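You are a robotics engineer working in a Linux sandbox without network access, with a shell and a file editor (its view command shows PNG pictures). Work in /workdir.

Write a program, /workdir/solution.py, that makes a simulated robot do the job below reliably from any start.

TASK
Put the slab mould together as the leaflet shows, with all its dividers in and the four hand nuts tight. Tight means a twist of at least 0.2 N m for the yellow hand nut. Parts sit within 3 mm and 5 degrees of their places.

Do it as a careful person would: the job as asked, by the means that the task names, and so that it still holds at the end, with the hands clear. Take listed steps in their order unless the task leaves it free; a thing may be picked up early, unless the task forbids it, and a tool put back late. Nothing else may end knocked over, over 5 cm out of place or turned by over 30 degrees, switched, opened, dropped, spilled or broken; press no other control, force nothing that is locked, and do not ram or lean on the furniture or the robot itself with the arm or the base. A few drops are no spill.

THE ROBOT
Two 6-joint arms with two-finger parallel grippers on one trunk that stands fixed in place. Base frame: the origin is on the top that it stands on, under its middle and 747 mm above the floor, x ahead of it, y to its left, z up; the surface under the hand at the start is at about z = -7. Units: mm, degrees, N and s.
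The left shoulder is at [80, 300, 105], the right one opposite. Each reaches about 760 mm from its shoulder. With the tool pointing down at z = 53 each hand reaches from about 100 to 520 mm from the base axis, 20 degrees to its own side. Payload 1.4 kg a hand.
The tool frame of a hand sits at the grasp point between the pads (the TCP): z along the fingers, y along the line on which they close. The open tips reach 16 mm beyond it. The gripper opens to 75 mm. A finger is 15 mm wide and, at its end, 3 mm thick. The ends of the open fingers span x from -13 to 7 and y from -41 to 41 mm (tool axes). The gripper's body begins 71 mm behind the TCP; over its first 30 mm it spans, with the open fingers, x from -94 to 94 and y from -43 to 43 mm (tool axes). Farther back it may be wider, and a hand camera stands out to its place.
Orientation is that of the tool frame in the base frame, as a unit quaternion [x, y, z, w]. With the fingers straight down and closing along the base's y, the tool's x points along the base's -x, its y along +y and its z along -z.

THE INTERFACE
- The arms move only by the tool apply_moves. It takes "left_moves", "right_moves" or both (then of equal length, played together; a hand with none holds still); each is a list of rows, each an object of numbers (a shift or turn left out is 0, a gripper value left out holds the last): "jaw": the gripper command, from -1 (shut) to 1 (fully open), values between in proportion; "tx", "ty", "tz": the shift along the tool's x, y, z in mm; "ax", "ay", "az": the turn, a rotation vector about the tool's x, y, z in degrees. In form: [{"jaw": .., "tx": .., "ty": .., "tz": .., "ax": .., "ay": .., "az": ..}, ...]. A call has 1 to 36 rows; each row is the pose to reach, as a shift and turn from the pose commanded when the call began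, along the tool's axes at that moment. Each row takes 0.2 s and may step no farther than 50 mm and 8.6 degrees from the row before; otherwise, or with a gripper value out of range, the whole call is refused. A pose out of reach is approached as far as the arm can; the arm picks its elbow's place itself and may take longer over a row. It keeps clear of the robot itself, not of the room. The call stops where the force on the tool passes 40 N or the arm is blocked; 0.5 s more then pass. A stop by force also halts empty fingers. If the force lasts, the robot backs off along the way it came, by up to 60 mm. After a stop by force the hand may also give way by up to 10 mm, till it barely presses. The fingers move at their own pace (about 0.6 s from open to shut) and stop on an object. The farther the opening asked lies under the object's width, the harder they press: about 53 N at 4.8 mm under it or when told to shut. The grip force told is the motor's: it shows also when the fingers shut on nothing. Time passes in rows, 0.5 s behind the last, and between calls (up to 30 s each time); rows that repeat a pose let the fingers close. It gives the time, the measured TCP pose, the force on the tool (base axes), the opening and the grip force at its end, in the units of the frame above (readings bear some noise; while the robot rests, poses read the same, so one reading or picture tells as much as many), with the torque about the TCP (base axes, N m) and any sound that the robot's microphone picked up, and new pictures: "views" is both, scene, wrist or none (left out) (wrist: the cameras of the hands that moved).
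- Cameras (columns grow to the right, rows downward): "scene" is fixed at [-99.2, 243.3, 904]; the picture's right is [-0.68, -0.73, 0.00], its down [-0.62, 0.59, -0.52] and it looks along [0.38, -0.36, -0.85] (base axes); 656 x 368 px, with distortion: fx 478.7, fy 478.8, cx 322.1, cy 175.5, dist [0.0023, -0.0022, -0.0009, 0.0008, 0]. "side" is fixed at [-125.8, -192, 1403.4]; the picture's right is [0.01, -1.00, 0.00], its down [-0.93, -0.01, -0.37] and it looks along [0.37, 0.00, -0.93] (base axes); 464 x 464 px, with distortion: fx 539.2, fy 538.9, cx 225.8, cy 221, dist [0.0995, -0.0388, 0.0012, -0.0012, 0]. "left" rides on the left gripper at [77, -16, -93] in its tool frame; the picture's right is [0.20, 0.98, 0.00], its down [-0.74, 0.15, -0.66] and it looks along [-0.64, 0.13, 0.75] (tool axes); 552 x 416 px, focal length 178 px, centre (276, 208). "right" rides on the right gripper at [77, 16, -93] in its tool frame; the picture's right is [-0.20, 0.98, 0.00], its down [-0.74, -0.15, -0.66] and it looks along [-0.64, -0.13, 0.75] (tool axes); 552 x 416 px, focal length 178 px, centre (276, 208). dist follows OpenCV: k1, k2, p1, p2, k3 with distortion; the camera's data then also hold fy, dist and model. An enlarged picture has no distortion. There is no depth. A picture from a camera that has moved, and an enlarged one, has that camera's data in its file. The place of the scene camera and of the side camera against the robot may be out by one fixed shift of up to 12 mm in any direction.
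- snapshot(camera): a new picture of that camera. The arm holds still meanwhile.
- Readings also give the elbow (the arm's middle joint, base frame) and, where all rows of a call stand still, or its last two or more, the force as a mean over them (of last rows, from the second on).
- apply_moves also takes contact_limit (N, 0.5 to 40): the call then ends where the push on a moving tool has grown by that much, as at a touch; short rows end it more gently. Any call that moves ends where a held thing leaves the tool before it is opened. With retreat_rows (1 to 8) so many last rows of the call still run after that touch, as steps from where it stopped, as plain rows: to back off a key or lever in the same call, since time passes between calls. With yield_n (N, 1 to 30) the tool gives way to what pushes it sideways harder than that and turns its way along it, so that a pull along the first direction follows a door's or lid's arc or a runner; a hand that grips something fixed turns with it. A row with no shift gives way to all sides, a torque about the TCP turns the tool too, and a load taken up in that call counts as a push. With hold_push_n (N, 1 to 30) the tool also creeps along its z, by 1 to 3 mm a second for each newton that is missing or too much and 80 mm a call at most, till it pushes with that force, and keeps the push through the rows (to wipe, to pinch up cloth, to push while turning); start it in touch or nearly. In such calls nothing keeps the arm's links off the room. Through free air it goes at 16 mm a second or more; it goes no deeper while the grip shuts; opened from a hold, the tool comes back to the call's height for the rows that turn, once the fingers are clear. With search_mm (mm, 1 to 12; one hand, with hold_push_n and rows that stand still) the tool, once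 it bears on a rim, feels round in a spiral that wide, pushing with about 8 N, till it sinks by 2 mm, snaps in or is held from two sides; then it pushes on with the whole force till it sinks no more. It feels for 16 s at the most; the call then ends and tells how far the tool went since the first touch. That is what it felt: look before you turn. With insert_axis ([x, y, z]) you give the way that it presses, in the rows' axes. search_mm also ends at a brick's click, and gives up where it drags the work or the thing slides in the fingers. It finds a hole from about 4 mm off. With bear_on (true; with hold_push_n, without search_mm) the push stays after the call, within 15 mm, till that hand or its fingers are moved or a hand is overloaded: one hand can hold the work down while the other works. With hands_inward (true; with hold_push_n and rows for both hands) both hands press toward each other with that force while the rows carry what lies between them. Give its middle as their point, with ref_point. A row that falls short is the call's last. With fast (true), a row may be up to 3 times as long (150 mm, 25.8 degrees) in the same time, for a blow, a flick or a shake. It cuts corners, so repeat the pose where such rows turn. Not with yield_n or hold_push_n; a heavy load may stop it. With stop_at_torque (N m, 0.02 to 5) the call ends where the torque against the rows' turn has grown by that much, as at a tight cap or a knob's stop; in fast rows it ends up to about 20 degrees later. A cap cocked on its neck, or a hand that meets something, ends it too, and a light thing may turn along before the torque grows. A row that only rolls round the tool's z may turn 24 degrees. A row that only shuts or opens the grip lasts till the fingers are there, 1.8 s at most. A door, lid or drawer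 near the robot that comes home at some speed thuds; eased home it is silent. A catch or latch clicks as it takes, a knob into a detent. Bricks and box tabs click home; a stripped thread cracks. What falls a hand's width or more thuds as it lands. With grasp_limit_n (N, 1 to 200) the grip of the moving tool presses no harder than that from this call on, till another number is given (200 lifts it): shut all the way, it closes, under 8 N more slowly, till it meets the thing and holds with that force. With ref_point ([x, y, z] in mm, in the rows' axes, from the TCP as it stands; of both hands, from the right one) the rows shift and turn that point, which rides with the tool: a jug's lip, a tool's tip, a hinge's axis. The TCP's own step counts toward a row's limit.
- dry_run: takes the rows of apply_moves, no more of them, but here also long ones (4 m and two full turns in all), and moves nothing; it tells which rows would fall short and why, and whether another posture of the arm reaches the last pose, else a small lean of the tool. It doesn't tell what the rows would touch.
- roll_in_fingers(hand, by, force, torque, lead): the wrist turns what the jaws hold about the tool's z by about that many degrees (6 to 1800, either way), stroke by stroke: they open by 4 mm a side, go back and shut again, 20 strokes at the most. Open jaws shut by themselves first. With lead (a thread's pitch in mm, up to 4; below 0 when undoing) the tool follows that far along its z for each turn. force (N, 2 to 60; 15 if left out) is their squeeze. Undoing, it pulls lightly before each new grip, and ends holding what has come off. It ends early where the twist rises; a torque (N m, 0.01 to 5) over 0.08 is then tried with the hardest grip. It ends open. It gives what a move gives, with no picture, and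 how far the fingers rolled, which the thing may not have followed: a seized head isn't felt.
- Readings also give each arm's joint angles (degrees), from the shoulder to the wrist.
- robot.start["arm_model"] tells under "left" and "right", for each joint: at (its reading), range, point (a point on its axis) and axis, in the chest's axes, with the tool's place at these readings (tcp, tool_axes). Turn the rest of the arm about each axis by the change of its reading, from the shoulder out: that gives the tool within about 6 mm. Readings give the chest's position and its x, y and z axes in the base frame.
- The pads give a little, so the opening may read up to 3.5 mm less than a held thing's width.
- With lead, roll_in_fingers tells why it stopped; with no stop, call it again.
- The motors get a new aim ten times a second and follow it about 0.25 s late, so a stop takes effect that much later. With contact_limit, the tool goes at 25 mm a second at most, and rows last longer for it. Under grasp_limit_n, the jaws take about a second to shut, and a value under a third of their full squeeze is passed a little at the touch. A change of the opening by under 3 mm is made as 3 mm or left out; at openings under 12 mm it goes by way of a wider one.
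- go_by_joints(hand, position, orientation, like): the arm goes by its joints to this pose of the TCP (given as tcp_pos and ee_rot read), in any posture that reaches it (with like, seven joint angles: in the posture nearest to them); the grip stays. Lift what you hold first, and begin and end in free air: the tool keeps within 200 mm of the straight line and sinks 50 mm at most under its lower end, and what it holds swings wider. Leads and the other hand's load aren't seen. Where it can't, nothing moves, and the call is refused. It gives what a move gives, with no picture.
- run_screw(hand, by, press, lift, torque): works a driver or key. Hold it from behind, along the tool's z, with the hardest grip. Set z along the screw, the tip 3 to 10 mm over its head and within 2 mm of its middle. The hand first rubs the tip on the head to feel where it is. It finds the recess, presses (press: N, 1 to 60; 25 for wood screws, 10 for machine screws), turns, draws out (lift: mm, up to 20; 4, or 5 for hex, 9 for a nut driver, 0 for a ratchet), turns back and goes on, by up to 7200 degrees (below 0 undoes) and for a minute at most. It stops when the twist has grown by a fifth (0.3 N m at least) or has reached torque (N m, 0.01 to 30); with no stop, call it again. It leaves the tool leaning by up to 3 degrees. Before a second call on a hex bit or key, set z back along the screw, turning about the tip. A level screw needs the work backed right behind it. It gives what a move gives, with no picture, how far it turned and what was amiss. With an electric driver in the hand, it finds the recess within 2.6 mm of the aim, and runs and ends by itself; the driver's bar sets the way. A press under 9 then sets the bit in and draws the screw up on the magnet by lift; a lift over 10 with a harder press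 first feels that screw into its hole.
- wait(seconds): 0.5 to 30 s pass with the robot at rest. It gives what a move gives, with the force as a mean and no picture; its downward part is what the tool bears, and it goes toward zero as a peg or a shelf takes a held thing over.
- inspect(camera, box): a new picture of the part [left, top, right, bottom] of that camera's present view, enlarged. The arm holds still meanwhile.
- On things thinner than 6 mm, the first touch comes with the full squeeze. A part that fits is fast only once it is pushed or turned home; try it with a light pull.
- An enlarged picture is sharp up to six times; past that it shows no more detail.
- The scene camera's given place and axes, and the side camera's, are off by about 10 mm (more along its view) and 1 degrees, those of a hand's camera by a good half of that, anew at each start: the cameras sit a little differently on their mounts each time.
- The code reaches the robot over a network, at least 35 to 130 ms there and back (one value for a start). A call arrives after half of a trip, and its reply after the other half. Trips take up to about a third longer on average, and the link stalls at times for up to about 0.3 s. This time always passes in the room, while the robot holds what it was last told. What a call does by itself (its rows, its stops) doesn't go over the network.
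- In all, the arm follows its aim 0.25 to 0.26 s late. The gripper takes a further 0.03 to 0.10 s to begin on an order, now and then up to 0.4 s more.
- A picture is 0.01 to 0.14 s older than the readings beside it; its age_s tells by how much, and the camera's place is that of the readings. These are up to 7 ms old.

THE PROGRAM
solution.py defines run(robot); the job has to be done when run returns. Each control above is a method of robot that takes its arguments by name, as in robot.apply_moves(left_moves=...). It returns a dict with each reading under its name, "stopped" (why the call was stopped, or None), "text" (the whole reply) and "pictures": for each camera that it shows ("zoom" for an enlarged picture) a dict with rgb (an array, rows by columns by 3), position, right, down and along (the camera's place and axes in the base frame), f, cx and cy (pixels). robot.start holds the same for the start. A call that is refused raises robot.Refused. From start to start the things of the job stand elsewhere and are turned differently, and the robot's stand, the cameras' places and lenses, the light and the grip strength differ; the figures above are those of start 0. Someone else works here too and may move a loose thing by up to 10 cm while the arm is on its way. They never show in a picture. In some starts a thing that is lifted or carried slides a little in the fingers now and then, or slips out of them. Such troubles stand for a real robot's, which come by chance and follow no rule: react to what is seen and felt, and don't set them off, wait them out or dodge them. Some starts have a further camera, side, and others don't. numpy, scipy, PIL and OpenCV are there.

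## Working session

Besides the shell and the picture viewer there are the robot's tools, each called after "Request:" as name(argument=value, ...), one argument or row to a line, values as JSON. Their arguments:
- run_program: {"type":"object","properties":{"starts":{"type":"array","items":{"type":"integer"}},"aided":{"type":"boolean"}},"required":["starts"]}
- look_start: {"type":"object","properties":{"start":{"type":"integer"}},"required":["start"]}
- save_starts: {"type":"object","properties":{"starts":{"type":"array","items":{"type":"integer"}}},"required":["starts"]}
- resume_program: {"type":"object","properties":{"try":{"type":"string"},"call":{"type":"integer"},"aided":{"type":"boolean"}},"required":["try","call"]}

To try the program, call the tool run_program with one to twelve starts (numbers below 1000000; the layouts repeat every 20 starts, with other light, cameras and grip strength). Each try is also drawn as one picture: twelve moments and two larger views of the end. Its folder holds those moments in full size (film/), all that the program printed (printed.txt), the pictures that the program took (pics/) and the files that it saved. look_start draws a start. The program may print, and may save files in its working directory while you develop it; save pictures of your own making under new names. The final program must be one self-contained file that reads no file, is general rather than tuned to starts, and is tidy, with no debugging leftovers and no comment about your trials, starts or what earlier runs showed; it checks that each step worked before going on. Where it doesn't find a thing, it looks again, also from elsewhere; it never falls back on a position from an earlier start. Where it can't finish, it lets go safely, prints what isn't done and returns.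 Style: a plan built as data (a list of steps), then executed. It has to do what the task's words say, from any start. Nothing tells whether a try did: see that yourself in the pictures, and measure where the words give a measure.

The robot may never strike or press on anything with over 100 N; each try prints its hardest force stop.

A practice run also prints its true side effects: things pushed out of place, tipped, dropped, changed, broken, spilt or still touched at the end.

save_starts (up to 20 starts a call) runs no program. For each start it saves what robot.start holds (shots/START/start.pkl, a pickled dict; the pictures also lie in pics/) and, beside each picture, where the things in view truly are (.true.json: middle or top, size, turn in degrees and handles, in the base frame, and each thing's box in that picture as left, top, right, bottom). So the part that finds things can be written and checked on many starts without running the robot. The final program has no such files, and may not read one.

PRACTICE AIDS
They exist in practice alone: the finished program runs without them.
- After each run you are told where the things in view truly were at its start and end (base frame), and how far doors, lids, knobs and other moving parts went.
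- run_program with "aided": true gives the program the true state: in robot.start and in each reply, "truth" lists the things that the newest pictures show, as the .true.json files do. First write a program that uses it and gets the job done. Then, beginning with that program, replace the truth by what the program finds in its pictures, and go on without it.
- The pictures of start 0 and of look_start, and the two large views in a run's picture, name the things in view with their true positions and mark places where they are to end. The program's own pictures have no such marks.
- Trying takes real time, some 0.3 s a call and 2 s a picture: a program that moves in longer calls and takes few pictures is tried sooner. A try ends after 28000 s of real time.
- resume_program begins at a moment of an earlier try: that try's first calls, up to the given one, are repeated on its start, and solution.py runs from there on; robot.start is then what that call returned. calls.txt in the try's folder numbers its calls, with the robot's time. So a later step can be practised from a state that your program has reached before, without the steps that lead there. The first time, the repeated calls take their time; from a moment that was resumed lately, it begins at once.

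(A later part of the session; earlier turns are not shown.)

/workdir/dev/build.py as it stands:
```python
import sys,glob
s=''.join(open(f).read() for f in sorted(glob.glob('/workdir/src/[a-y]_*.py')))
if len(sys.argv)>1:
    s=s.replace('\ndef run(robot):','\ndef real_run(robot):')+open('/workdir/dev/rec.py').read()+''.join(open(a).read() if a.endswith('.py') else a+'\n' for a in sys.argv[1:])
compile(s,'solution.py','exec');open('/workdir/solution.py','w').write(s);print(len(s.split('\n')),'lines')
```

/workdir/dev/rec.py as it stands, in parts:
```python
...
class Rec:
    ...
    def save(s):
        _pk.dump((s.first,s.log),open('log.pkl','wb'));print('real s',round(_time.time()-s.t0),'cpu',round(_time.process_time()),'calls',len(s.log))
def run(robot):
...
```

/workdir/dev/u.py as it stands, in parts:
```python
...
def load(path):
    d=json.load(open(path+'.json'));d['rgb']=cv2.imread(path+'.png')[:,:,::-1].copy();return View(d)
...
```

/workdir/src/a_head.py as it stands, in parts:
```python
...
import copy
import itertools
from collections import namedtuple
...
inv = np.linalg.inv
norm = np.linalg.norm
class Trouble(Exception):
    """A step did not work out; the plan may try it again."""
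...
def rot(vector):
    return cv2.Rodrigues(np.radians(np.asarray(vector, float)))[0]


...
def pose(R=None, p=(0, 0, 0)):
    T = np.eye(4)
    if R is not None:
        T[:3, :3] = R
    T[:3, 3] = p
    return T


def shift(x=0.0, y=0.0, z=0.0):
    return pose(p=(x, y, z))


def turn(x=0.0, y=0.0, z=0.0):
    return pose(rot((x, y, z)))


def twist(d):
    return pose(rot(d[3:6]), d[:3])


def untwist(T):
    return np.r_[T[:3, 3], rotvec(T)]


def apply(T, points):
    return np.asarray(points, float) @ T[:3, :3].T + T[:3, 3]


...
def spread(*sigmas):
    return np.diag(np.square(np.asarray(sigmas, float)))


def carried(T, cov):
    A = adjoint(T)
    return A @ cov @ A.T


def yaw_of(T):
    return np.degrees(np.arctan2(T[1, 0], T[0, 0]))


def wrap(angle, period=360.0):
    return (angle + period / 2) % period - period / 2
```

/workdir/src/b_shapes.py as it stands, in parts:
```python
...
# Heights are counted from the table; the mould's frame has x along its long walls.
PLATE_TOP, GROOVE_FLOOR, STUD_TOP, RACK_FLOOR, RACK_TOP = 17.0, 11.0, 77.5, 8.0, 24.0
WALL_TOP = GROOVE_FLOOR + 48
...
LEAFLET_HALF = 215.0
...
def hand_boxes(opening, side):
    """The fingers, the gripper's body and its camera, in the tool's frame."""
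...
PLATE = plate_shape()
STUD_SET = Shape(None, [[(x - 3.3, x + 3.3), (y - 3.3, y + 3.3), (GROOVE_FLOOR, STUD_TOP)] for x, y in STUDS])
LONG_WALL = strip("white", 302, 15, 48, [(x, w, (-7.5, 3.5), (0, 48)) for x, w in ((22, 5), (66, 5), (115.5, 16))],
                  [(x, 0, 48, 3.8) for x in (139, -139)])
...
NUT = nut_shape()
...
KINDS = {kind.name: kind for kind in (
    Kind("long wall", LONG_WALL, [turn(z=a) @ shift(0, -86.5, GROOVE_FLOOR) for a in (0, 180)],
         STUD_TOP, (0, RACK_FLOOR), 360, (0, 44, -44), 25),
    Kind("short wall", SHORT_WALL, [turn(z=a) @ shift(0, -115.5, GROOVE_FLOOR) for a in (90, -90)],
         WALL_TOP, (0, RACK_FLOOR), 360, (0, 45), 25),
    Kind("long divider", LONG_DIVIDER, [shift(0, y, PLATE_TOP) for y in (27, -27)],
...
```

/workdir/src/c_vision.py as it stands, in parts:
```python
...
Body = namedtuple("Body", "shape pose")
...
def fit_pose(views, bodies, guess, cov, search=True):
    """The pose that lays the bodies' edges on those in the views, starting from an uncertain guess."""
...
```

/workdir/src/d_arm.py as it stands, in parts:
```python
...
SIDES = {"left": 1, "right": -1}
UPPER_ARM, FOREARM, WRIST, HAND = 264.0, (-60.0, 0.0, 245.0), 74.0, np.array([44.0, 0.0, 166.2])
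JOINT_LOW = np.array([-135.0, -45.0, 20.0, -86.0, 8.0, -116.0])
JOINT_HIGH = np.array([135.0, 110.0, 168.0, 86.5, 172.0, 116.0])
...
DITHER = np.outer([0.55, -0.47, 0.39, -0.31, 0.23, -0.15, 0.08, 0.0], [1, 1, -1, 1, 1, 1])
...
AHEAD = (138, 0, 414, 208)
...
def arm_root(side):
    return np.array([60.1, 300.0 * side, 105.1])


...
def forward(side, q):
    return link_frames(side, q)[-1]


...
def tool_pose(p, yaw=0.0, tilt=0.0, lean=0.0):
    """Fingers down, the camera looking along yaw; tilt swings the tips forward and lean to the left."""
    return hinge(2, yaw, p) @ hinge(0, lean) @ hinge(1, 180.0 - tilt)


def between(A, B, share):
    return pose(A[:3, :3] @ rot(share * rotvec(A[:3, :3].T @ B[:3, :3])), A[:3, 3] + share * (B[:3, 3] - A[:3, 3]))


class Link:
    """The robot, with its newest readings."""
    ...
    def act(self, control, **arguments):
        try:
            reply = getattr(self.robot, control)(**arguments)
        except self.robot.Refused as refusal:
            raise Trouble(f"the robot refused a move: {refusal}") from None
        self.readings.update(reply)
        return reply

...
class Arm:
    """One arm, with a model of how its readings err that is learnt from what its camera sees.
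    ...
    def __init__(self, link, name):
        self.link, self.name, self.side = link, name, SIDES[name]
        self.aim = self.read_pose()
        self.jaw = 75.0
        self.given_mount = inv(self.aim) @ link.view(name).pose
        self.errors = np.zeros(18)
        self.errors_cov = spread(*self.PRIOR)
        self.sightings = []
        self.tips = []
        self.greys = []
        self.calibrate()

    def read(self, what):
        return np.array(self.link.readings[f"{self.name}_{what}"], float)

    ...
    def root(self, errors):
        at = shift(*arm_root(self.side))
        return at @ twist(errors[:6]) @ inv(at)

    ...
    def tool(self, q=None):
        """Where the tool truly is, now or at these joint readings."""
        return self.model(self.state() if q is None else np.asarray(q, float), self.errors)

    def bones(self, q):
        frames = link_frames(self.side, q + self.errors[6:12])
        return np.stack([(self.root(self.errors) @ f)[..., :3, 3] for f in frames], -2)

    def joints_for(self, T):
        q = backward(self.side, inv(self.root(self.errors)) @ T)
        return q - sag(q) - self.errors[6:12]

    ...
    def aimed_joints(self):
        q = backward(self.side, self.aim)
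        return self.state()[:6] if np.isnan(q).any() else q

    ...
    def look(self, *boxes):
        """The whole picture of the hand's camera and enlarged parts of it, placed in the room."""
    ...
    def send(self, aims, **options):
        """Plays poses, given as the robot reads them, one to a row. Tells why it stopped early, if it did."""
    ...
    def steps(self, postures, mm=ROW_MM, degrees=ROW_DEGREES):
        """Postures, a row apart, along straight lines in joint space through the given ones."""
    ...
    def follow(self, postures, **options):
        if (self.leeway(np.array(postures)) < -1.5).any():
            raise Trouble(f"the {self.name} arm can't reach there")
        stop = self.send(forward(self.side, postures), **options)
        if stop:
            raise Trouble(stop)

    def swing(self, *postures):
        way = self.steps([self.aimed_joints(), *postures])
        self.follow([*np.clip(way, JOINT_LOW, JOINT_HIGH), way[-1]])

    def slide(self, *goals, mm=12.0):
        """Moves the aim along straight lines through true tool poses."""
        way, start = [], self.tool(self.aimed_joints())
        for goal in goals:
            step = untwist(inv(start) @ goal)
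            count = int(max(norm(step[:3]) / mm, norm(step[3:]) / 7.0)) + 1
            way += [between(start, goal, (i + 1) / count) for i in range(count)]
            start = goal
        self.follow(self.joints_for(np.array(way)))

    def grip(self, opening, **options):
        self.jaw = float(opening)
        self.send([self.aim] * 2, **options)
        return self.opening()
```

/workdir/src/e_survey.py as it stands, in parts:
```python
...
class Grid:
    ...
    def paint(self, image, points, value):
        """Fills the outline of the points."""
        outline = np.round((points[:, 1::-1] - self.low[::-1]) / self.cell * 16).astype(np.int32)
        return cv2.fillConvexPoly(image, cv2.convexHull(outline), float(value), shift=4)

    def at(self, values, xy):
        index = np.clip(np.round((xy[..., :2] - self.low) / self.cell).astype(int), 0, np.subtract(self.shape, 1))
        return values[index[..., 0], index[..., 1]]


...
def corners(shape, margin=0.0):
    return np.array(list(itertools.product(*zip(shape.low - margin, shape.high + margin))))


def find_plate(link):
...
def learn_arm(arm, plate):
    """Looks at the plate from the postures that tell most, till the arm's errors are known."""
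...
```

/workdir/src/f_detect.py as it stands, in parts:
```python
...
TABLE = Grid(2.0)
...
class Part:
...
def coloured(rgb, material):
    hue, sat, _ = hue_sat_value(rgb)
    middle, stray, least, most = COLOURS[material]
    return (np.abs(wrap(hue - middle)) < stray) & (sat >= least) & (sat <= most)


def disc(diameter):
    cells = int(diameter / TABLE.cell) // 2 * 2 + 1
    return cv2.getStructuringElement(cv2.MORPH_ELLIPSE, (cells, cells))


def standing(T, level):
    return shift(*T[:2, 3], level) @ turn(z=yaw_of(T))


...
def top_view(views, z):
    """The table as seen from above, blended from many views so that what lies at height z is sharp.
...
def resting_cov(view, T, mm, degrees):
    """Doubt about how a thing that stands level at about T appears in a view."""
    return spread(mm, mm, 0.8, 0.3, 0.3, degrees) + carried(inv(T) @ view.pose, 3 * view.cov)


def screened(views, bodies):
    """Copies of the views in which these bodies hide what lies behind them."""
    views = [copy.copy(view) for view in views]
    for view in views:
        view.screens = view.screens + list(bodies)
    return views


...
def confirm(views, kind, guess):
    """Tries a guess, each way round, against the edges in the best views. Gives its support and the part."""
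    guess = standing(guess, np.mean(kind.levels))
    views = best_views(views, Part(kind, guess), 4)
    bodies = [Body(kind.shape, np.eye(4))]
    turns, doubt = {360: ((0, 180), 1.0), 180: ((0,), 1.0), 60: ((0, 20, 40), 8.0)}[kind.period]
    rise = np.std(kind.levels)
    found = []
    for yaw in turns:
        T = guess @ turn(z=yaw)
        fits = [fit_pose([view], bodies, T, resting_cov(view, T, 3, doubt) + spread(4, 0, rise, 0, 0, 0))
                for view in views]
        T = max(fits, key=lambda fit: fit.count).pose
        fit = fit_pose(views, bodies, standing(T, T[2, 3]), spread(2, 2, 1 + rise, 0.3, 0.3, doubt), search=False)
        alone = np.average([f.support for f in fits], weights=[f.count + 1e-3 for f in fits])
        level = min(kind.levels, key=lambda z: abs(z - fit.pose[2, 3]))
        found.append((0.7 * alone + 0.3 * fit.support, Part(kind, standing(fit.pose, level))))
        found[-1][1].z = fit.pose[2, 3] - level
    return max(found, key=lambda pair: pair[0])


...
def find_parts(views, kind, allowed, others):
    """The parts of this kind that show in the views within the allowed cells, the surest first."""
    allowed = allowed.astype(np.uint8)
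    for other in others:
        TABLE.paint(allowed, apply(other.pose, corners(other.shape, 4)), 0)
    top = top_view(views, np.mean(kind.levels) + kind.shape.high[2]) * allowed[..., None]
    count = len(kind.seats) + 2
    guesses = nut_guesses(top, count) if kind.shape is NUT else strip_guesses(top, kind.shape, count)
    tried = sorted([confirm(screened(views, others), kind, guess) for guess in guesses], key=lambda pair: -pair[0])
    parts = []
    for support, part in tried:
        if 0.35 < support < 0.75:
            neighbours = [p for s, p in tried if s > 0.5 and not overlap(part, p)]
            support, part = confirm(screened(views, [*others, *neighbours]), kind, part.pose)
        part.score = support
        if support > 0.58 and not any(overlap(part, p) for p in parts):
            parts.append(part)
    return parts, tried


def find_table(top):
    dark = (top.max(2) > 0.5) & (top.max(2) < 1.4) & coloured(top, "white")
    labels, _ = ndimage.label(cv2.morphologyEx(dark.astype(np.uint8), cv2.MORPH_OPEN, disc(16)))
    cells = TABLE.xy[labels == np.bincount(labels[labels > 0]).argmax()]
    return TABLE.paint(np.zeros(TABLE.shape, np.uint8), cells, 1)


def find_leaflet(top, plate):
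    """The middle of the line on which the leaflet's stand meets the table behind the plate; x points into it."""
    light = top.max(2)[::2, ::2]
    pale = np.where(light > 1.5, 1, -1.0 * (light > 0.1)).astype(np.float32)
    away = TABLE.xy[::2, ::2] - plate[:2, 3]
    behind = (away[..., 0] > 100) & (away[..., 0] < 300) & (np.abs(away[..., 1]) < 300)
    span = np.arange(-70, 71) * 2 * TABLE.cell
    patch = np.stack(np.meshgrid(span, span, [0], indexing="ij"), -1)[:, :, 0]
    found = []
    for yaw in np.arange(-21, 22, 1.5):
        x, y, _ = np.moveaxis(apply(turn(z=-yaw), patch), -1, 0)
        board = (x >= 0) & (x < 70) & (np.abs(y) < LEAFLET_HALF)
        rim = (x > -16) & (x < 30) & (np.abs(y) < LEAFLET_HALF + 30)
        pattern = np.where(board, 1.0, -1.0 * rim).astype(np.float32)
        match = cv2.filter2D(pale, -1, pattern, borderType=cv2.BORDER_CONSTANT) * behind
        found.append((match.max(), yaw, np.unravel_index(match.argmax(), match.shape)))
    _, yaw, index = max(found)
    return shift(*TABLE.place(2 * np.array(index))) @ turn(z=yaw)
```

View /workdir/tmp/a.png

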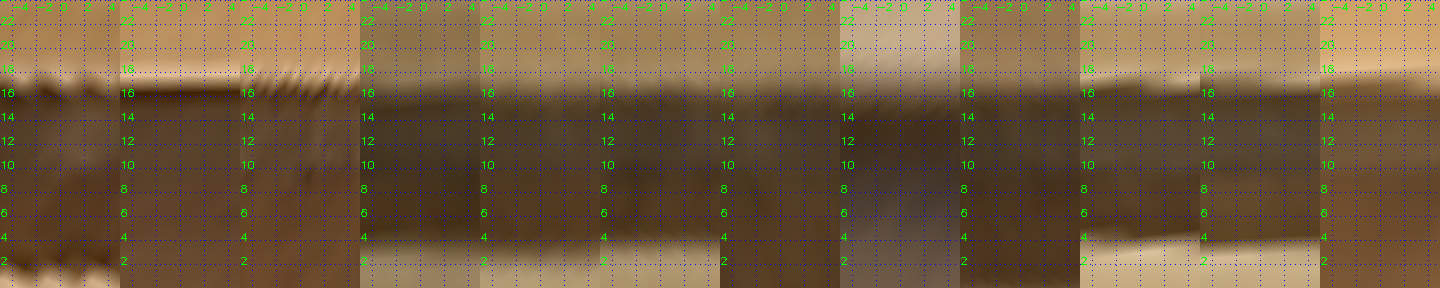

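```bash
cd /workdir
python3 - <<'E'
s=open('src/b_shapes.py').read()
s=s.replace("17.0, 11.0, 77.5, 8.0, 24.0","17.0, 9.0, 77.5, 7.5, 24.0")
open('src/b_shapes.py','w').write(s)
s=open('src/f_detect.py').read()
a=s.index('def find_table');b=s.index('def find_leaflet')
s=s[:a]+s[b:]
s=s.replace("    for yaw in np.arange(-21, 22, 1.5):\n","    for askew in np.arange(-15, 16, 1.5):\n        yaw = wrap(yaw_of(plate) - 90, 180) + askew\n")
s=s.replace("found.append((match.max(), yaw, np.unravel_index(match.argmax(), match.shape)))","found.append((match.max() * (1 - 0.02 * abs(askew)), yaw, np.unravel_index(match.argmax(), match.shape)))")
s=s.replace("        found[-1][1].z = fit.pose[2, 3] - level\n","").replace("abs(z - fit.pose[2, 3])","abs(z - 1.5 - fit.pose[2, 3])")
s=s.replace("        part.score = support\n        if support > 0.58 and","        if support > (0.58 if kind.shape.high[1] < 3 else 0.66) and").replace("    return parts, tried\n","    return parts\n")
s+='''

def find_racks(top, plate, parts):
    """The cells taken up by the wooden racks."""
    wood = (coloured(top, "wood") & (top.max(2) > 0.9)).astype(np.uint8)
    TABLE.paint(wood, apply(plate, corners(PLATE, 8)), 0)
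    for part in parts:
        if part.pose[2, 3] == 0:
            TABLE.paint(wood, apply(part.pose, corners(part.shape, 8)), 0)
    wood = cv2.morphologyEx(wood, cv2.MORPH_OPEN, disc(6))
    for part in parts:
        if part.pose[2, 3] == RACK_FLOOR and part.shape is not LONG_WALL:
            TABLE.paint(wood, apply(part.pose, list(itertools.product((-70, 70), (-20, 20), [0]))), 1)
    labels, count = ndimage.label(cv2.morphologyEx(wood, cv2.MORPH_CLOSE, disc(60)))
    racks = np.zeros(TABLE.shape, np.uint8)
    for label in range(1, count + 1):
        if (labels == label).sum() > 1000:
            TABLE.paint(racks, cv2.boxPoints(cv2.minAreaRect(TABLE.xy[labels == label].astype(np.float32))), 1)
    for part in parts:
        if part.pose[2, 3] == RACK_FLOOR:
            TABLE.paint(racks, apply(part.pose, list(itertools.product((-70, 70), (-22, 22), [0]))), 1)
    return racks
'''
open('src/f_detect.py','w').write(s)
s=open('src/d_arm.py').read()
s=s.replace("        self.jaw = 75.0\n","        self.jaw = 75.0\n        self.trim = np.zeros(6)\n")
a=s.index("    def swing(self")
s=s[:a]+'''    def swing(self, *postures):
        self.trim = np.zeros(6)
        way = self.steps([self.aimed_joints(), *postures])
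        self.follow([*np.clip(way, JOINT_LOW, JOINT_HIGH), way[-1]])

    def line(self, *goals, mm=12.0):
        """Postures that take the aim along straight lines through true tool poses."""
        way, start = [], self.tool(self.aimed_joints() - self.trim)
        for goal in goals:
            step = untwist(inv(start) @ goal)
            count = int(max(norm(step[:3]) / mm, norm(step[3:]) / 6.0)) + 1
            way += [between(start, goal, (i + 1) / count) for i in range(count)]
            start = goal
        return self.joints_for(np.array(way)) + self.trim

    def slide(self, *goals, mm=12.0):
        self.follow(self.line(*goals, mm=mm))

    def settle(self, goal, within=0.6, tries=3):
        """Brings the tool itself to a pose, trimming the aim against its load. Gives the distance left."""
        for attempt in range(tries):
            way = self.line(goal, mm=8)
            self.follow([*way, *(way[-1] + DITHER)])
            self.trim += (self.joints_for(goal) - self.joints_for(self.tool())) * (0.8 if attempt == 0 else 0.5)
            self.trim = np.clip(self.trim, -2, 2)
            off = untwist(inv(goal) @ self.tool())
            if norm(off) < within:
                break
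        return norm(off)

    def grip(self, opening, **options):
        self.jaw = float(opening)
        self.send([self.aim] * 2, **options)
        return self.opening()
'''
s=s.replace("        if (self.leeway(np.array(postures)) < -1.5).any():","        postures = np.array(postures)\n        if (self.leeway(postures) < -3).any():").replace("stop = self.send(forward(self.side, postures), **options)","stop = self.send(forward(self.side, np.clip(postures, JOINT_LOW - 1, JOINT_HIGH + 1)), **options)")
open('src/d_arm.py','w').write(s)
E
cat > src/g_plan.py <<'E'


# ---------------------------------------------------------------- choosing grasps and ways

CRUISE = STUD_TOP + 16
Hop = namedtuple("Hop", "arm grasp goal seat")


def box_points(boxes, spacing):
    """Points all over the faces of boxes."""
    points = []
    for box in boxes:
        lines = [np.linspace(a, b, int((b - a) / spacing) + 2) for a, b in box]
        grid = np.stack(np.meshgrid(*lines, indexing="ij"), -1).reshape(-1, 3)
        points.append(grid[((grid == box[:, 0]) | (grid == box[:, 1])).any(1)])
    return np.concatenate(points)


def hull_points(shape, spacing=7.0):
    return box_points([np.c_[shape.low, shape.high]], spacing)


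@functools.lru_cache(maxsize=None)
def hand_points(opening, side):
    return box_points(hand_boxes(opening, side), 9.0)


def open_for(kind):
    return 2 * kind.shape.high[1] + 16


class Relief:
    """How high things stand on the table, widened by a small, a middling and a large margin."""

    def __init__(self, ground, bodies):
        tops = np.zeros_like(ground)
        blocks = [apply(b.pose, list(itertools.product(*box))) for b in bodies for box in b.shape.boxes]
        for block in sorted(blocks, key=lambda points: points[:, 2].max()):
            TABLE.paint(tops, block, block[:, 2].max())
        self.close, self.near, self.wide = [cv2.dilate(np.maximum(ground, tops), disc(d)) for d in (4, 12, 20)]

    def admits(self, arm, tool, opening):
        """Whether the hand fits in at this pose."""
        local = hand_points(round(opening), arm.side)
        points = apply(tool, local)
        fingers = local[:, 2] > -48
        floor = np.where(fingers, TABLE.at(self.close, points) + 0.8, TABLE.at(self.near, points) + 5)
        return (points[:, 2] > floor).all() and clear_of_arm(arm, arm.joints_for(tool), points)

    def clearing(self, shape, T):
        """The height at which a part lifted straight up from T is clear of what stands round it."""
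        return max(TABLE.at(self.wide, apply(T, hull_points(shape))).max(), T[2, 3]) + 12


def clear_of_arm(arm, q, points):
    """Whether points keep away from the arm's own column and upper arm."""
    shoulder, elbow = arm.bones(q)[:2]
    axis = apply(arm.root(arm.errors), arm_root(arm.side))
    for a, b, radius in ((axis - (0, 0, 100), axis, 64), (shoulder, elbow, 50)):
        share = np.clip((points - a) @ (b - a) / norm(b - a) ** 2, 0, 1)
        if norm(points - a - share[:, None] * (b - a), axis=1).min() < radius:
            return False
    return True


def route(arm, start, goal, relief, opening, load=None):
    """Postures that lead over everything from one posture to another, or None. The load is in the tool's frame."""
    points = hand_points(round(opening), arm.side)
    points = points if load is None else np.r_[points, load]
    axis = apply(arm.root(arm.errors), arm_root(arm.side))
    ends = []
    for T in arm.tool(np.array([start, goal])):
        x, y, z = apply(T, -HAND) - axis
        heading = np.degrees(np.arctan2(y, x))
        yaw, lean, pitch = Rotation.from_matrix(T[:3, :3]).as_euler("ZXY", degrees=True)
        ends.append([heading, np.hypot(x, y), z, wrap(yaw - heading), wrap(180 - pitch), lean])
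    out, up = np.array(list(itertools.product(range(-250, 130, 10), range(-90, 1, 6)))).T
    for height, bulge in ((CRUISE, 0), (CRUISE + 20, -50), (CRUISE + 10, 60), (CRUISE + 30, -120), (CRUISE, 120)):
        vias = []
        for share in np.linspace(0, 1, 7):
            heading, radius, z, yaw, tilt, lean = np.array(ends).T @ (1 - share, share)
            outward = rot((0, 0, heading))[:, 0]
            T = tool_pose(axis + radius * outward + (0, 0, z), heading + yaw, tilt, lean) @ shift(*HAND)
            rise = max(height - apply(T, points)[:, 2].min(), 0)
            near = np.repeat(T[None], len(out), 0)
            near[:, :3, 3] += (out + bulge * np.sin(np.pi * share))[:, None] * outward
            near[:, 2, 3] += rise + up
            q = arm.joints_for(near)
            vias.append(q[np.argmin(np.abs(out) + 3 * np.abs(up) + 1e4 * (arm.leeway(q) < 0.5))])
        if (arm.leeway(np.array(vias)) < 0.5).any():
            continue
        way = np.array([start, *arm.steps([start, *vias, goal], 12, 4)])
        moved = np.array([apply(T, points) for T in arm.tool(way)])
        room = (moved[..., 2] - TABLE.at(relief.wide, moved)).min(1)
        if room.min() >= min(8, room[0] - 1, room[-1] - 1) and all(
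                clear_of_arm(arm, q, p) for q, p in zip(way[2:-1:2], moved[2:-1:2])):
            return [*vias, goal]
    return None


def grasps_of(kind):
    """The tool's poses in the part's frame, each with a cost that prefers upright grasps near the middle."""
    tip = np.array(list(itertools.product((-8, 8), [0], [16])))
    round_part = kind.shape is NUT
    for along, yaw, tilt in itertools.product(kind.holds, range(0, 360, 15 if round_part else 180),
                                              (0, 7, -10, 15, 22, 30, -20) + (37, 43) * round_part):
        T = tool_pose((-along, 0, 0), 0, tilt)
        lowest = min(apply(T, tip)[:, 2].min(), apply(T, hand_points(0, 1))[:, 2].min())
        cost = (abs(tilt - 4) / 14) ** 2 + abs(along - kind.holds[0]) / 40 + round_part * abs(wrap(yaw, 60)) / 8
        yield turn(z=yaw) @ shift(z=kind.tips - lowest) @ T, cost


class Mover:
    """Plans how parts of one kind get into their seats: by which arm and grasp, and where they are regrasped."""

    REGRASP = 8.0

    def __init__(self, arms, kind, relief):
        self.kind, self.relief = kind, relief
        grasps, costs = map(np.array, zip(*grasps_of(kind)))
        self.arms, self.grasps, self.grasp_costs = arms, grasps, costs

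    def lifted(self, T):
        return shift(z=self.relief.clearing(self.kind.shape, T) - T[2, 3]) @ T

    def choice(self, index):
        return self.arms[index // len(self.grasps)], self.grasps[index % len(self.grasps)]

    def costs(self, places):
        """For each place and each arm and grasp, the cost of handling the part there; infinite if out of reach."""
        hover = shift(z=self.kind.shape.high[2] - self.kind.tips + 14)
        tools = np.array([[shift(z=-4) @ T, hover @ T, self.lifted(T)] for T in places])[:, :, None] @ self.grasps
        leeway = np.concatenate([arm.leeway(arm.joints_for(tools)).min(1) for arm in self.arms], 1)
        return np.where(leeway > 0.5, np.tile(self.grasp_costs, len(self.arms)) + 6 / np.maximum(leeway, 1), np.inf)

    def plan(self, start, goals, stops=()):
        """The cheapest chain of hops from the start to one of the (pose, seat) goals, with its cost."""
        places = [start, *(T for T, _ in goals), *stops]
        costs = np.concatenate([self.costs(places[i:i + 100]) for i in range(0, len(places), 100)])
        first_stop = 1 + len(goals)
        for _ in range(400):
            # to_go[n][place, grasp]: what is left to pay on putting the part there, with n regrasps allowed.
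            to_go = [np.full_like(costs, np.inf)]
            to_go[0][1:first_stop] = costs[1:first_stop]
            for _ in range(3 if stops else 0):
                onward = (costs + to_go[-1].min(0)).min(1, keepdims=True)
                to_go.append(np.r_[to_go[0][:first_stop], (costs + self.REGRASP + onward)[first_stop:]])
            total = (costs[0] + to_go[-1].min(0)).min()
            if total == np.inf:
                break
            chain, here = [], 0
            while not 0 < here < first_stop:
                table = to_go.pop()
                grasp = int((costs[here] + table.min(0)).argmin())
                chain.append((here, grasp, int(table[:, grasp].argmin())))
                here = chain[-1][2]
            blocked = self.first_block(places, chain)
            if blocked is None:
                return total, [Hop(*self.choice(grasp), places[end], goals[end - 1][1] if end < first_stop else None)
                               for _, grasp, end in chain]
            costs[blocked] = np.inf
        return np.inf, None

    def first_block(self, places, chain):
        opening = open_for(self.kind)
        for begin, index, end in chain:
            arm, grasp = self.choice(index)
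            for place in (begin, end):
                if not self.relief.admits(arm, places[place] @ grasp, opening):
                    return place, index
        for begin, index, end in chain:
            arm, grasp = self.choice(index)
            a, b = [arm.joints_for(self.lifted(places[place]) @ grasp) for place in (begin, end)]
            if not route(arm, a, b, self.relief, opening - 16, apply(inv(grasp), hull_points(self.kind.shape))):
                return max(begin, end), index
        return None
E
cat > src/h_bench.py <<'E'


# ---------------------------------------------------------------- what is known of the bench

PARKED = np.array([-60.0, -20, 108, 85, 90, 0])
SURVEY = [*([heading, -22, 112, 85, 90, 0] for heading in (-75, -25, 25, 75)),
          *([heading, 22, 68, 85, 90, 0] for heading in (70, 42, 14, -14, -42, -70))]
LEAFLET_SLOPE, LEAFLET_TOP = 1.7, 260.0
HERE = np.eye(4)


class Bench:
    def __init__(self, robot):
        self.link = Link(robot)
        self.arms = [Arm(self.link, name) for name in SIDES]
        self.plate = None
        self.seated = {}
        self.loose = []
        self.rack_slots = []
        self.ground = self.bare = None
        self.doubtful = False

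    def mould(self):
        """The plate and what has been seated on it, in the mould's frame."""
        return [Body(PLATE, HERE), *self.seated.values()]

    def bodies(self, without=None):
        return [*(Body(b.shape, self.plate @ b.pose) for b in self.mould()), Body(STUD_SET, self.plate),
                *(part for part in self.loose if part is not without)]

    def relief(self, without=None):
        return Relief(self.ground, self.bodies(without))

    def free_seats(self, kind):
        return [i for i in range(len(kind.seats)) if (kind.name, i) not in self.seated]

    def travel(self, arm, goal, load=None, carried_part=None):
        """Takes an arm to a posture, with the other arm out of its way."""
        for other in self.arms:
            if other is not arm and goal is not PARKED:
                self.park(other)
        way = route(arm, arm.aimed_joints(), goal, self.relief(carried_part), max(arm.jaw, arm.opening()), load)
        if not way:
            raise Trouble(f"no clear way for the {arm.name} arm")
        arm.swing(*way)

    def park(self, arm):
        q = arm.aimed_joints()
        if np.abs(q - PARKED).max() < 2:
            return
        if self.ground is None or arm.tool()[2, 3] > CRUISE + 25:
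            arm.swing(np.r_[q[0], -10, 100, 85, 90, q[5]], PARKED)
        else:
            self.travel(arm, PARKED)

    def learn(self):
        """Finds the plate and learns from it how each arm's readings err."""
        for arm in self.arms:
            self.park(arm)
        for heading in (-110, -20, None):
            self.plate = find_plate(self.link)
            if self.plate is not None:
                break
            if heading is None:
                raise Trouble("the base plate is not to be seen")
            for arm in self.arms:
                arm.swing(np.r_[heading, PARKED[1:]])
        for arm in self.arms:
            learn_arm(arm, self.plate)
            self.park(arm)

    def survey(self, aside=0.0):
        """Looks the whole table over with both hands' cameras."""
        views = []
        for arm in self.arms:
            self.park(arm)
        for arm in self.arms:
            arm.jaw = 14.0
            for posture in SURVEY:
                arm.swing(np.add(posture, (aside, 0, 0, 0, 0, 0)))
                views += arm.look(AHEAD)
            self.park(arm)
        self.read_survey(views)

    def read_survey(self, views):
        top = top_view(views, 4.0)
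        x, y, _ = np.moveaxis(apply(inv(find_leaflet(top, self.plate)), TABLE.points(0)), -1, 0)
        leaflet = (x > -2) & (np.abs(y) < LEAFLET_HALF + 2)
        self.loose = []
        for kind in KINDS.values():
            if self.free_seats(kind):
                self.loose += find_parts(views, kind, ~leaflet, self.bodies())[:len(self.free_seats(kind))]
        self.rack_slots = self.rack_slots or [part.pose for part in self.loose if part.shape.high[1] < 3]
        racks = find_racks(top * ~leaflet[..., None], self.plate, self.loose)
        self.ground = np.maximum(RACK_TOP * racks, leaflet * np.minimum(LEAFLET_SLOPE * (x + 4), LEAFLET_TOP))
        self.ground = self.ground.astype(np.float32)
        feet = [apply(arm.root(arm.errors), arm_root(arm.side))[:2] for arm in self.arms]
        self.ground[norm(TABLE.xy - np.mean(feet, 0) + (60, 0), axis=2) < 75] = LEAFLET_TOP
        self.bare = (coloured(top, "white") & (np.abs(top.max(2) - 1) < 0.45)).astype(np.uint8)
        for foot in feet:
            self.bare[(np.abs(TABLE.xy - foot) < (55, 125)).all(2)] = 0
        for part in self.loose:
            if part.pose[2, 3] == 0:
                TABLE.paint(self.bare, apply(part.pose, corners(part.shape, 12)), 1)
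        self.doubtful = False

    def stops(self, part, relief):
        """Places where a part may be put down to be grasped anew."""
        shape = part.shape
        if shape.high[1] < 3:
            return [T @ turn(z=yaw) for T in self.rack_slots for yaw in (0, 180)
                    if not any(norm(p.pose[:2, 3] - T[:2, 3]) < 20 for p in self.loose if p is not part)]
        turns = range(0, 360, 60 if shape is NUT else 15)
        rim = box_points([[*np.c_[shape.low - 12, shape.high + 12][:2], (0, 0)]] * np.ones(1), 9)
        free = (relief.wide == 0) & (cv2.morphologyEx(self.bare, cv2.MORPH_CLOSE, disc(16)) > 0)
        cells = TABLE.xy[::15, ::15][free[::15, ::15] & (np.abs(TABLE.xy[::15, ::15, 0] - 330) < 220)]
        places = [shift(*xy) @ turn(z=yaw_of(self.plate) + yaw) for xy in cells for yaw in turns]
        places = [T for T in places if TABLE.at(free, apply(T, rim)).all()]
        for x, y, yaw in itertools.product((-40, 0, 40), (-30, 0, 30), turns):
            T = self.plate @ shift(x, y, PLATE_TOP) @ turn(z=yaw)
            if TABLE.at(relief.wide, apply(T, rim)).max() < PLATE_TOP + 1:
                places.append(T)
        return places

    def choose(self, kind):
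        """The part to fetch next and its first hop, chosen so that the parts left over still reach their seats."""
        parts, seats = [p for p in self.loose if p.kind is kind], self.free_seats(kind)
        if not parts:
            raise Trouble(f"no loose {kind.name} is to be seen")
        goals = {seat: [(self.plate @ kind.seats[seat] @ turn(z=yaw), seat) for yaw in range(0, 360, kind.period)]
                 for seat in seats}
        movers = {part: Mover(self.arms, kind, self.relief(part)) for part in parts}
        direct = {(part, seat): movers[part].plan(part.pose, goals[seat]) for part in parts for seat in seats}
        pairs = min((list(zip(parts, order)) for order in itertools.permutations(seats, len(parts))),
                    key=lambda pairs: sum(min(direct[pair][0], 30) for pair in pairs))
        part, seat = min(pairs, key=lambda pair: direct[pair][0])
        if direct[part, seat][1]:
            return part, direct[part, seat][1]
        for part in parts:
            _, hops = movers[part].plan(part.pose, sum(goals.values(), []), self.stops(part, movers[part].relief))
            if hops:
                return part, hops
        raise Trouble(f"no way was found to bring a {kind.name} to its seat")
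E
sed -i 's/^import itertools/import functools\nimport itertools/' src/a_head.py
cat > dev/pl.py <<'E'
exec(open('/workdir/dev/u.py').read())
import os
def bench_for(run):
    R,S,arms,V=survey(run);b=Bench.__new__(Bench);b.arms=list(arms.values());b.plate=S['plate'];b.seated={};b.rack_slots=[]
    f=f'tmp/bench_{run}.pkl'
    if not os.path.exists(f):
        b.read_survey(V);pickle.dump(([(p.kind.name,p.pose) for p in b.loose],b.rack_slots,b.ground,b.bare),open(f,'wb'))
    l,b.rack_slots,b.ground,b.bare=pickle.load(open(f,'rb'));b.loose=[Part(KINDS[n],p) for n,p in l];return b
def desc(h):
    yaw,lean,pitch=Rotation.from_matrix(h.grasp[:3,:3]).as_euler('ZXY',degrees=True)
    return f"{h.arm.name[0]}{wrap(180-pitch):.0f}"+(f"@{norm(h.grasp[:2,3]):.0f}" if 4<norm(h.grasp[:2,3])<60 else '')+('' if h.seat is not None else f">({h.goal[0,3]:.0f},{h.goal[1,3]:.0f},{h.goal[2,3]:.0f})")
if __name__=='__main__':
  for run in sys.argv[1:]:
    b=bench_for(run);t=time.time();print(run,len(b.loose),end=' ')
    for k in KINDS.values():
        while b.free_seats(k):
            try:p,hops=b.choose(k)
            except Trouble as e:
                print('FAIL',end=' ');p=[p for p in b.loose if p.kind is k][0];seat=b.free_seats(k)[0]
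            else:print(''.join(map(desc,hops)),end=' ');seat=hops[-1].seat
            b.loose.remove(p);b.seated[k.name,seat]=Body(k.shape,k.seats[seat])
        print('|',end=' ')
    print(round(time.time()-t),'s')
E
export OMP_NUM_THREADS=1 OPENBLAS_NUM_THREADS=1; python3 dev/pl.py 010_start{4,5,15,18} 011_start{0,2} & python3 dev/pl.py 011_start{6,8,12,14,16,17} > tmp/o2; wait; cat tmp/o2
```

```text
010_start4 16 r15 r-10 | r7 r7>(170,40,0)l7 | l15 l15 | l15 l15 l22 l30 | r7 r7 | l7 l7 l30 l22>(170,-20,0)r7 | 5 s
010_start5 16 l7 l0 | l7 l0 | l7 l15 | l15 l15 l15 l15 | r22 r-10>(440,-140,0)l22 | l7 l7 l43 FAIL | 6 s
010_start15 16 r7 r22 | r7 r15>(140,10,0)l7 | l7 l15 | l15 l15 l15 l15 | r7 FAIL | l7 l7 r22 l22 | 3 s
010_start18 16 l7 l15 | l7@45 l7 | l7 l0 | l15 l15 l15 l15 | l15 r22 | l7 l7 l7 l30 | 2 s
011_start0 16 r15 r7>(281,-171,17)r7 | r7 r15 | l22@44 l22@44 | r15 r15 r22 l22 | r7 r7 | r7 l15 r15 l43 | 3 s
011_start2 16 r7 r7>(252,-16,17)l7 | r7 r-10 | l7 l15 | l7 l15 l15 l22 | r7 r0 | l7 l30 l30 l43 | 6 s
011_start6 16 r22 r7>(170,-530,0)r7 | r7 r30@45 | l7 l15 | l15 l15 l15 l15 | r7 r15 | l7 l7 l15 l37 | 3 s
011_start8 16 r15 r0@44 | r7 r15>(200,100,0)l7 | l15 l22 | l15 l22 r30 l7>(400,123,8)r30 | r7 r7 | l7 r15 l15 l43 | 5 s
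011_start12 16 r7 r0@44 | r7 r7 | l22 l22@44 | r15 l15 r22 l-10@50 | r7 r7 | l7 r7 l15 l7>(140,-20,0)r7 | 4 s
011_start14 16 r7 r22@44 | r7 r7>(140,-20,0)l7 | l7 l7 | l7 l0 l15 l15 | r7 r15 | l7 l7 l22 l-10 | 3 s
011_start16 16 r22 r0>(170,-560,0)r7 | r7 r7>(140,-50,0)l7 | l7 l7 | l7 l7 l15 l15 | r7 r7 | l7 l7 l22 l15 | 4 s
011_start17 16 r7 r0@44 | r7 r7>(290,-470,0)r7 | l15 l22 | r15 l15 r0@50 l22 | r7 r7 | l7 l7 r15 l43 | 3 s
```

```bash
cd /workdir
cat > src/i_handle.py <<'E'


# ---------------------------------------------------------------- picking up and putting down

class Lost(Trouble):
    """Something is not where it was thought to be."""


class Hold:
    """A part in a hand."""

    def __init__(self, bench, arm, part, in_tool):
        self.bench, self.arm, self.part, self.in_tool = bench, arm, part, in_tool
        self.body = Body(part.shape, HERE)
        self.plate = bench.plate

    def pose(self):
        return self.arm.tool() @ self.in_tool

    def tool_for(self, T, rise=0.0):
        return T @ shift(z=rise) @ inv(self.in_tool)

    def check_grip(self):
        width = 2 * self.part.shape.high[1]
        if not max(width - 4.5, 0.6) < self.arm.opening() < width + 3:
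            raise Lost(f"the {self.part.kind.name} is not between the fingers")

    def look(self):
        """Sees how the part sits in the fingers. Gives the views."""
        self.check_grip()
        views = self.arm.look(AHEAD)
        tool = self.arm.tool()
        for doubt in (spread(1.5, 0.5, 1.5, 0.3, 1, 0.4), spread(6, 1, 5, 1, 6, 1)):
            fit = fit_pose(views[::-1], [self.body], tool @ self.in_tool, carried(inv(self.in_tool), doubt))
            note("held", views, fit, untwist(inv(self.in_tool) @ inv(tool) @ fit.pose))
            if fit.support > 0.55:
                self.in_tool = inv(tool) @ fit.pose
                return views
        raise Trouble(f"the {self.part.kind.name} can't be made out in the fingers")

    def sight_mould(self):
        """Sees the held part and the mould in the same pictures, so that the arm's errors drop out."""
        views = screened(self.look(), [Body(self.part.shape, self.pose()), Body(STUD_SET, self.plate)])
        self.plate = see_mould(self.bench, views).pose


def see_mould(bench, views):
    fit = fit_pose(views, bench.mould(), bench.plate, resting_cov(views[0], bench.plate, 1.5, 0.4))
    note("mould", views, fit, untwist(inv(bench.plate) @ fit.pose))
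    if fit.support < 0.5:
        raise Lost("the mould is not where it was")
    return fit


def see_part(bench, arm, part):
    """Where a standing part appears from the hand's present place."""
    views = screened(arm.look(AHEAD), bench.bodies(part))
    fit = fit_pose(views, [Body(part.shape, HERE)], part.pose, resting_cov(views[0], part.pose, 3, 1.5))
    note("part", views, fit, untwist(inv(part.pose) @ fit.pose))
    if fit.support < 0.55:
        raise Lost(f"the {part.kind.name} is not where it was")
    return fit.pose


def hover_rise(kind):
    return shift(z=kind.shape.high[2] - kind.tips + 14)


def pick(bench, arm, part, grasp):
    kind = part.kind
    arm.jaw = open_for(kind)
    bench.travel(arm, arm.joints_for(hover_rise(kind) @ part.pose @ grasp))
    seen = see_part(bench, arm, part)
    arm.slide(hover_rise(kind) @ seen @ grasp, shift(z=3) @ seen @ grasp)
    arm.settle(seen @ grasp, 1.2, 2)
    T = inv(arm.tool()) @ seen
    arm.grip(0)
    off = untwist(T @ grasp)
    note("gripped", arm.opening(), off, untwist(inv(arm.tool()) @ seen @ grasp))
    hold = Hold(bench, arm, part, twist(off * (1, 0, 1, 0, 1, 0)) @ inv(grasp))
    hold.check_grip()
    rise = bench.relief(part).clearing(part.shape, part.pose) - part.pose[2, 3]
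    arm.slide(shift(z=rise) @ seen @ grasp, mm=10)
    hold.look()
    return hold


def carry(hold, goal):
    """Brings the held part over its goal, clear of what stands round it."""
    bench, arm, part = hold.bench, hold.arm, hold.part
    rise = bench.relief(part).clearing(part.shape, goal) - goal[2, 3]
    posture = arm.joints_for(hold.tool_for(goal, rise))
    if arm.leeway(posture) < -3:
        raise Trouble(f"the {part.kind.name} sits in the fingers so that it can't reach its goal")
    bench.travel(arm, np.clip(posture, JOINT_LOW, JOINT_HIGH), apply(hold.in_tool, hull_points(part.shape)), part)


def release(hold):
    arm, kind = hold.arm, hold.part.kind
    here = arm.tool()
    arm.trim = np.zeros(6)
    arm.slide(here)
    arm.grip(open_for(kind) - 4)
    arm.slide(hover_rise(kind) @ here)


def shake(way, degrees):
    return way + np.outer((-1.0) ** np.arange(len(way)), DITHER[0]) * degrees / DITHER[0, 0]


def insert(hold, seat):
    """Lines the held part up over its seat and lowers it in."""
    bench, arm, kind = hold.bench, hold.arm, hold.part.kind
    mouth = kind.entry - seat[2, 3]

    def off():
        return untwist(inv(hold.plate @ seat) @ hold.pose())

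    hold.sight_mould()
    note("over", off())
    for attempt in range(4):
        arm.settle(hold.tool_for(hold.plate @ seat, mouth + 4), 0.5)
        hold.sight_mould()
        note("lined up", off(), arm.trim)
        arm.settle(hold.tool_for(hold.plate @ seat, mouth + 2), 0.5, 2)
        note("lined up", off(), arm.trim)
        way = arm.line(hold.tool_for(hold.plate @ seat, mouth - 5), mm=0.6)
        arm.follow([*shake(way, 0.35), way[-1]])
        note("at mouth", off() - (0, 0, mouth, 0, 0, 0), arm.read("wrist_force"))
        if off()[2] < mouth - 3:
            break
    else:
        raise Trouble("does not go in")
    while True:
        before = off()[2]
        way = arm.line(hold.tool_for(hold.plate @ seat, max(before - 10, -4)), mm=1.2)
        arm.follow([*shake(np.r_[way, [way[-1]] * 3], 0.35), way[-1]])
        note("down", off(), arm.read("wrist_force"))
        if off()[2] > before - 1:
            break
    hold.sight_mould()
    note("end", off())


def set_down(hold, goal):
    arm = hold.arm
    hold.look()
    arm.settle(hold.tool_for(goal, 8), 1.0, 2)
    way = arm.line(hold.tool_for(goal, -4), mm=2)
    arm.follow([*way, *(way[-1] + DITHER[3:])])
    note("set down", untwist(inv(goal) @ hold.pose()))
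    hold.part.pose = standing(hold.pose(), goal[2, 3])


def fit_part(bench, kind):
    while True:
        part, (hop, *_) = bench.choose(kind)
        note("hop", kind.name, hop.arm.name, untwist(hop.grasp @ turn(y=180)), hop.seat, hop.goal[:3, 3])
        hold = pick(bench, hop.arm, part, hop.grasp)
        carry(hold, hop.goal)
        if hop.seat is None:
            set_down(hold, hop.goal)
            release(hold)
            continue
        seat = inv(bench.plate) @ hop.goal
        insert(hold, seat)
        release(hold)
        bench.loose.remove(part)
        bench.seated[kind.name, hop.seat] = Body(kind.shape, seat)
        return
E
cat >> dev/rec.py <<'E'
def note(*a):
    o=[];imgs=None
    for x in a:
        if isinstance(x,Fit):o.append(f'sup {x.support:.2f} n {x.count} sd {np.sqrt(np.diag(x.cov))}');FITS.append((len(REC.log),a[0],x.pose,imgs))
        elif isinstance(x,list) and x and isinstance(x[0],View):imgs=[(v.pose,[(s.shape.boxes,s.pose) for s in v.screens]) for v in x]
        else:o.append(str(np.round(x,2)) if isinstance(x,(float,np.ndarray)) else str(x))
    print(len(REC.log),*o)
FITS=[]
def dump(b,tag):
    d=dict(plate=b.plate,seated={k:v.pose for k,v in b.seated.items()},loose=[(p.kind.name,p.pose) for p in b.loose],rack_slots=b.rack_slots,ground=b.ground.astype(np.float16),bare=b.bare,
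      arms=[{k:v for k,v in a.__dict__.items() if k!='link'} for a in b.arms])
    import gzip;_pk.dump(d,gzip.open(f'state_{len(REC.log)}.gz','wb'));_pk.dump(FITS,open('fits.pkl','wb'));print('=== STATE',len(REC.log),tag)
def restore(robot,path):
    import gzip;d=_pk.load(gzip.open(path));b=Bench.__new__(Bench);b.link=Link.__new__(Link);b.link.robot=robot;b.link.readings=dict(robot.start);b.link.fixed_cameras=['scene'];b.arms=[]
    b.link.act('wait',seconds=.5)
    for x in d['arms']:a=Arm.__new__(Arm);a.__dict__.update(x);a.link=b.link;b.arms.append(a)
    b.plate=d['plate'];b.seated={k:Body(KINDS[k[0]].shape,v) for k,v in d['seated'].items()};b.loose=[Part(KINDS[n],p) for n,p in d['loose']]
    b.rack_slots=d['rack_slots'];b.ground=d['ground'].astype(np.float32);b.bare=d['bare'];b.doubtful=False;b.hold=None;return b
E
sed -i "s/_pk.dump((s.first,s.log),open('log.pkl','wb'));/_pk.dump((s.first,s.log),open('log.pkl','wb'));_pk.dump(FITS,open('fits.pkl','wb'));/" dev/rec.py
cat > dev/m2.py <<'E'
def dev_main(robot):
    b=Bench(robot);b.learn();b.survey();print([p.kind.name for p in b.loose]);dump(b,'surveyed')
    for k in list(KINDS.values())[:5]:
        while b.free_seats(k):
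            fit_part(b,k);dump(b,k.name)
    for a in b.arms:b.park(a)
E
python3 dev/build.py dev/m2.py
```

```text
1654 lines
```

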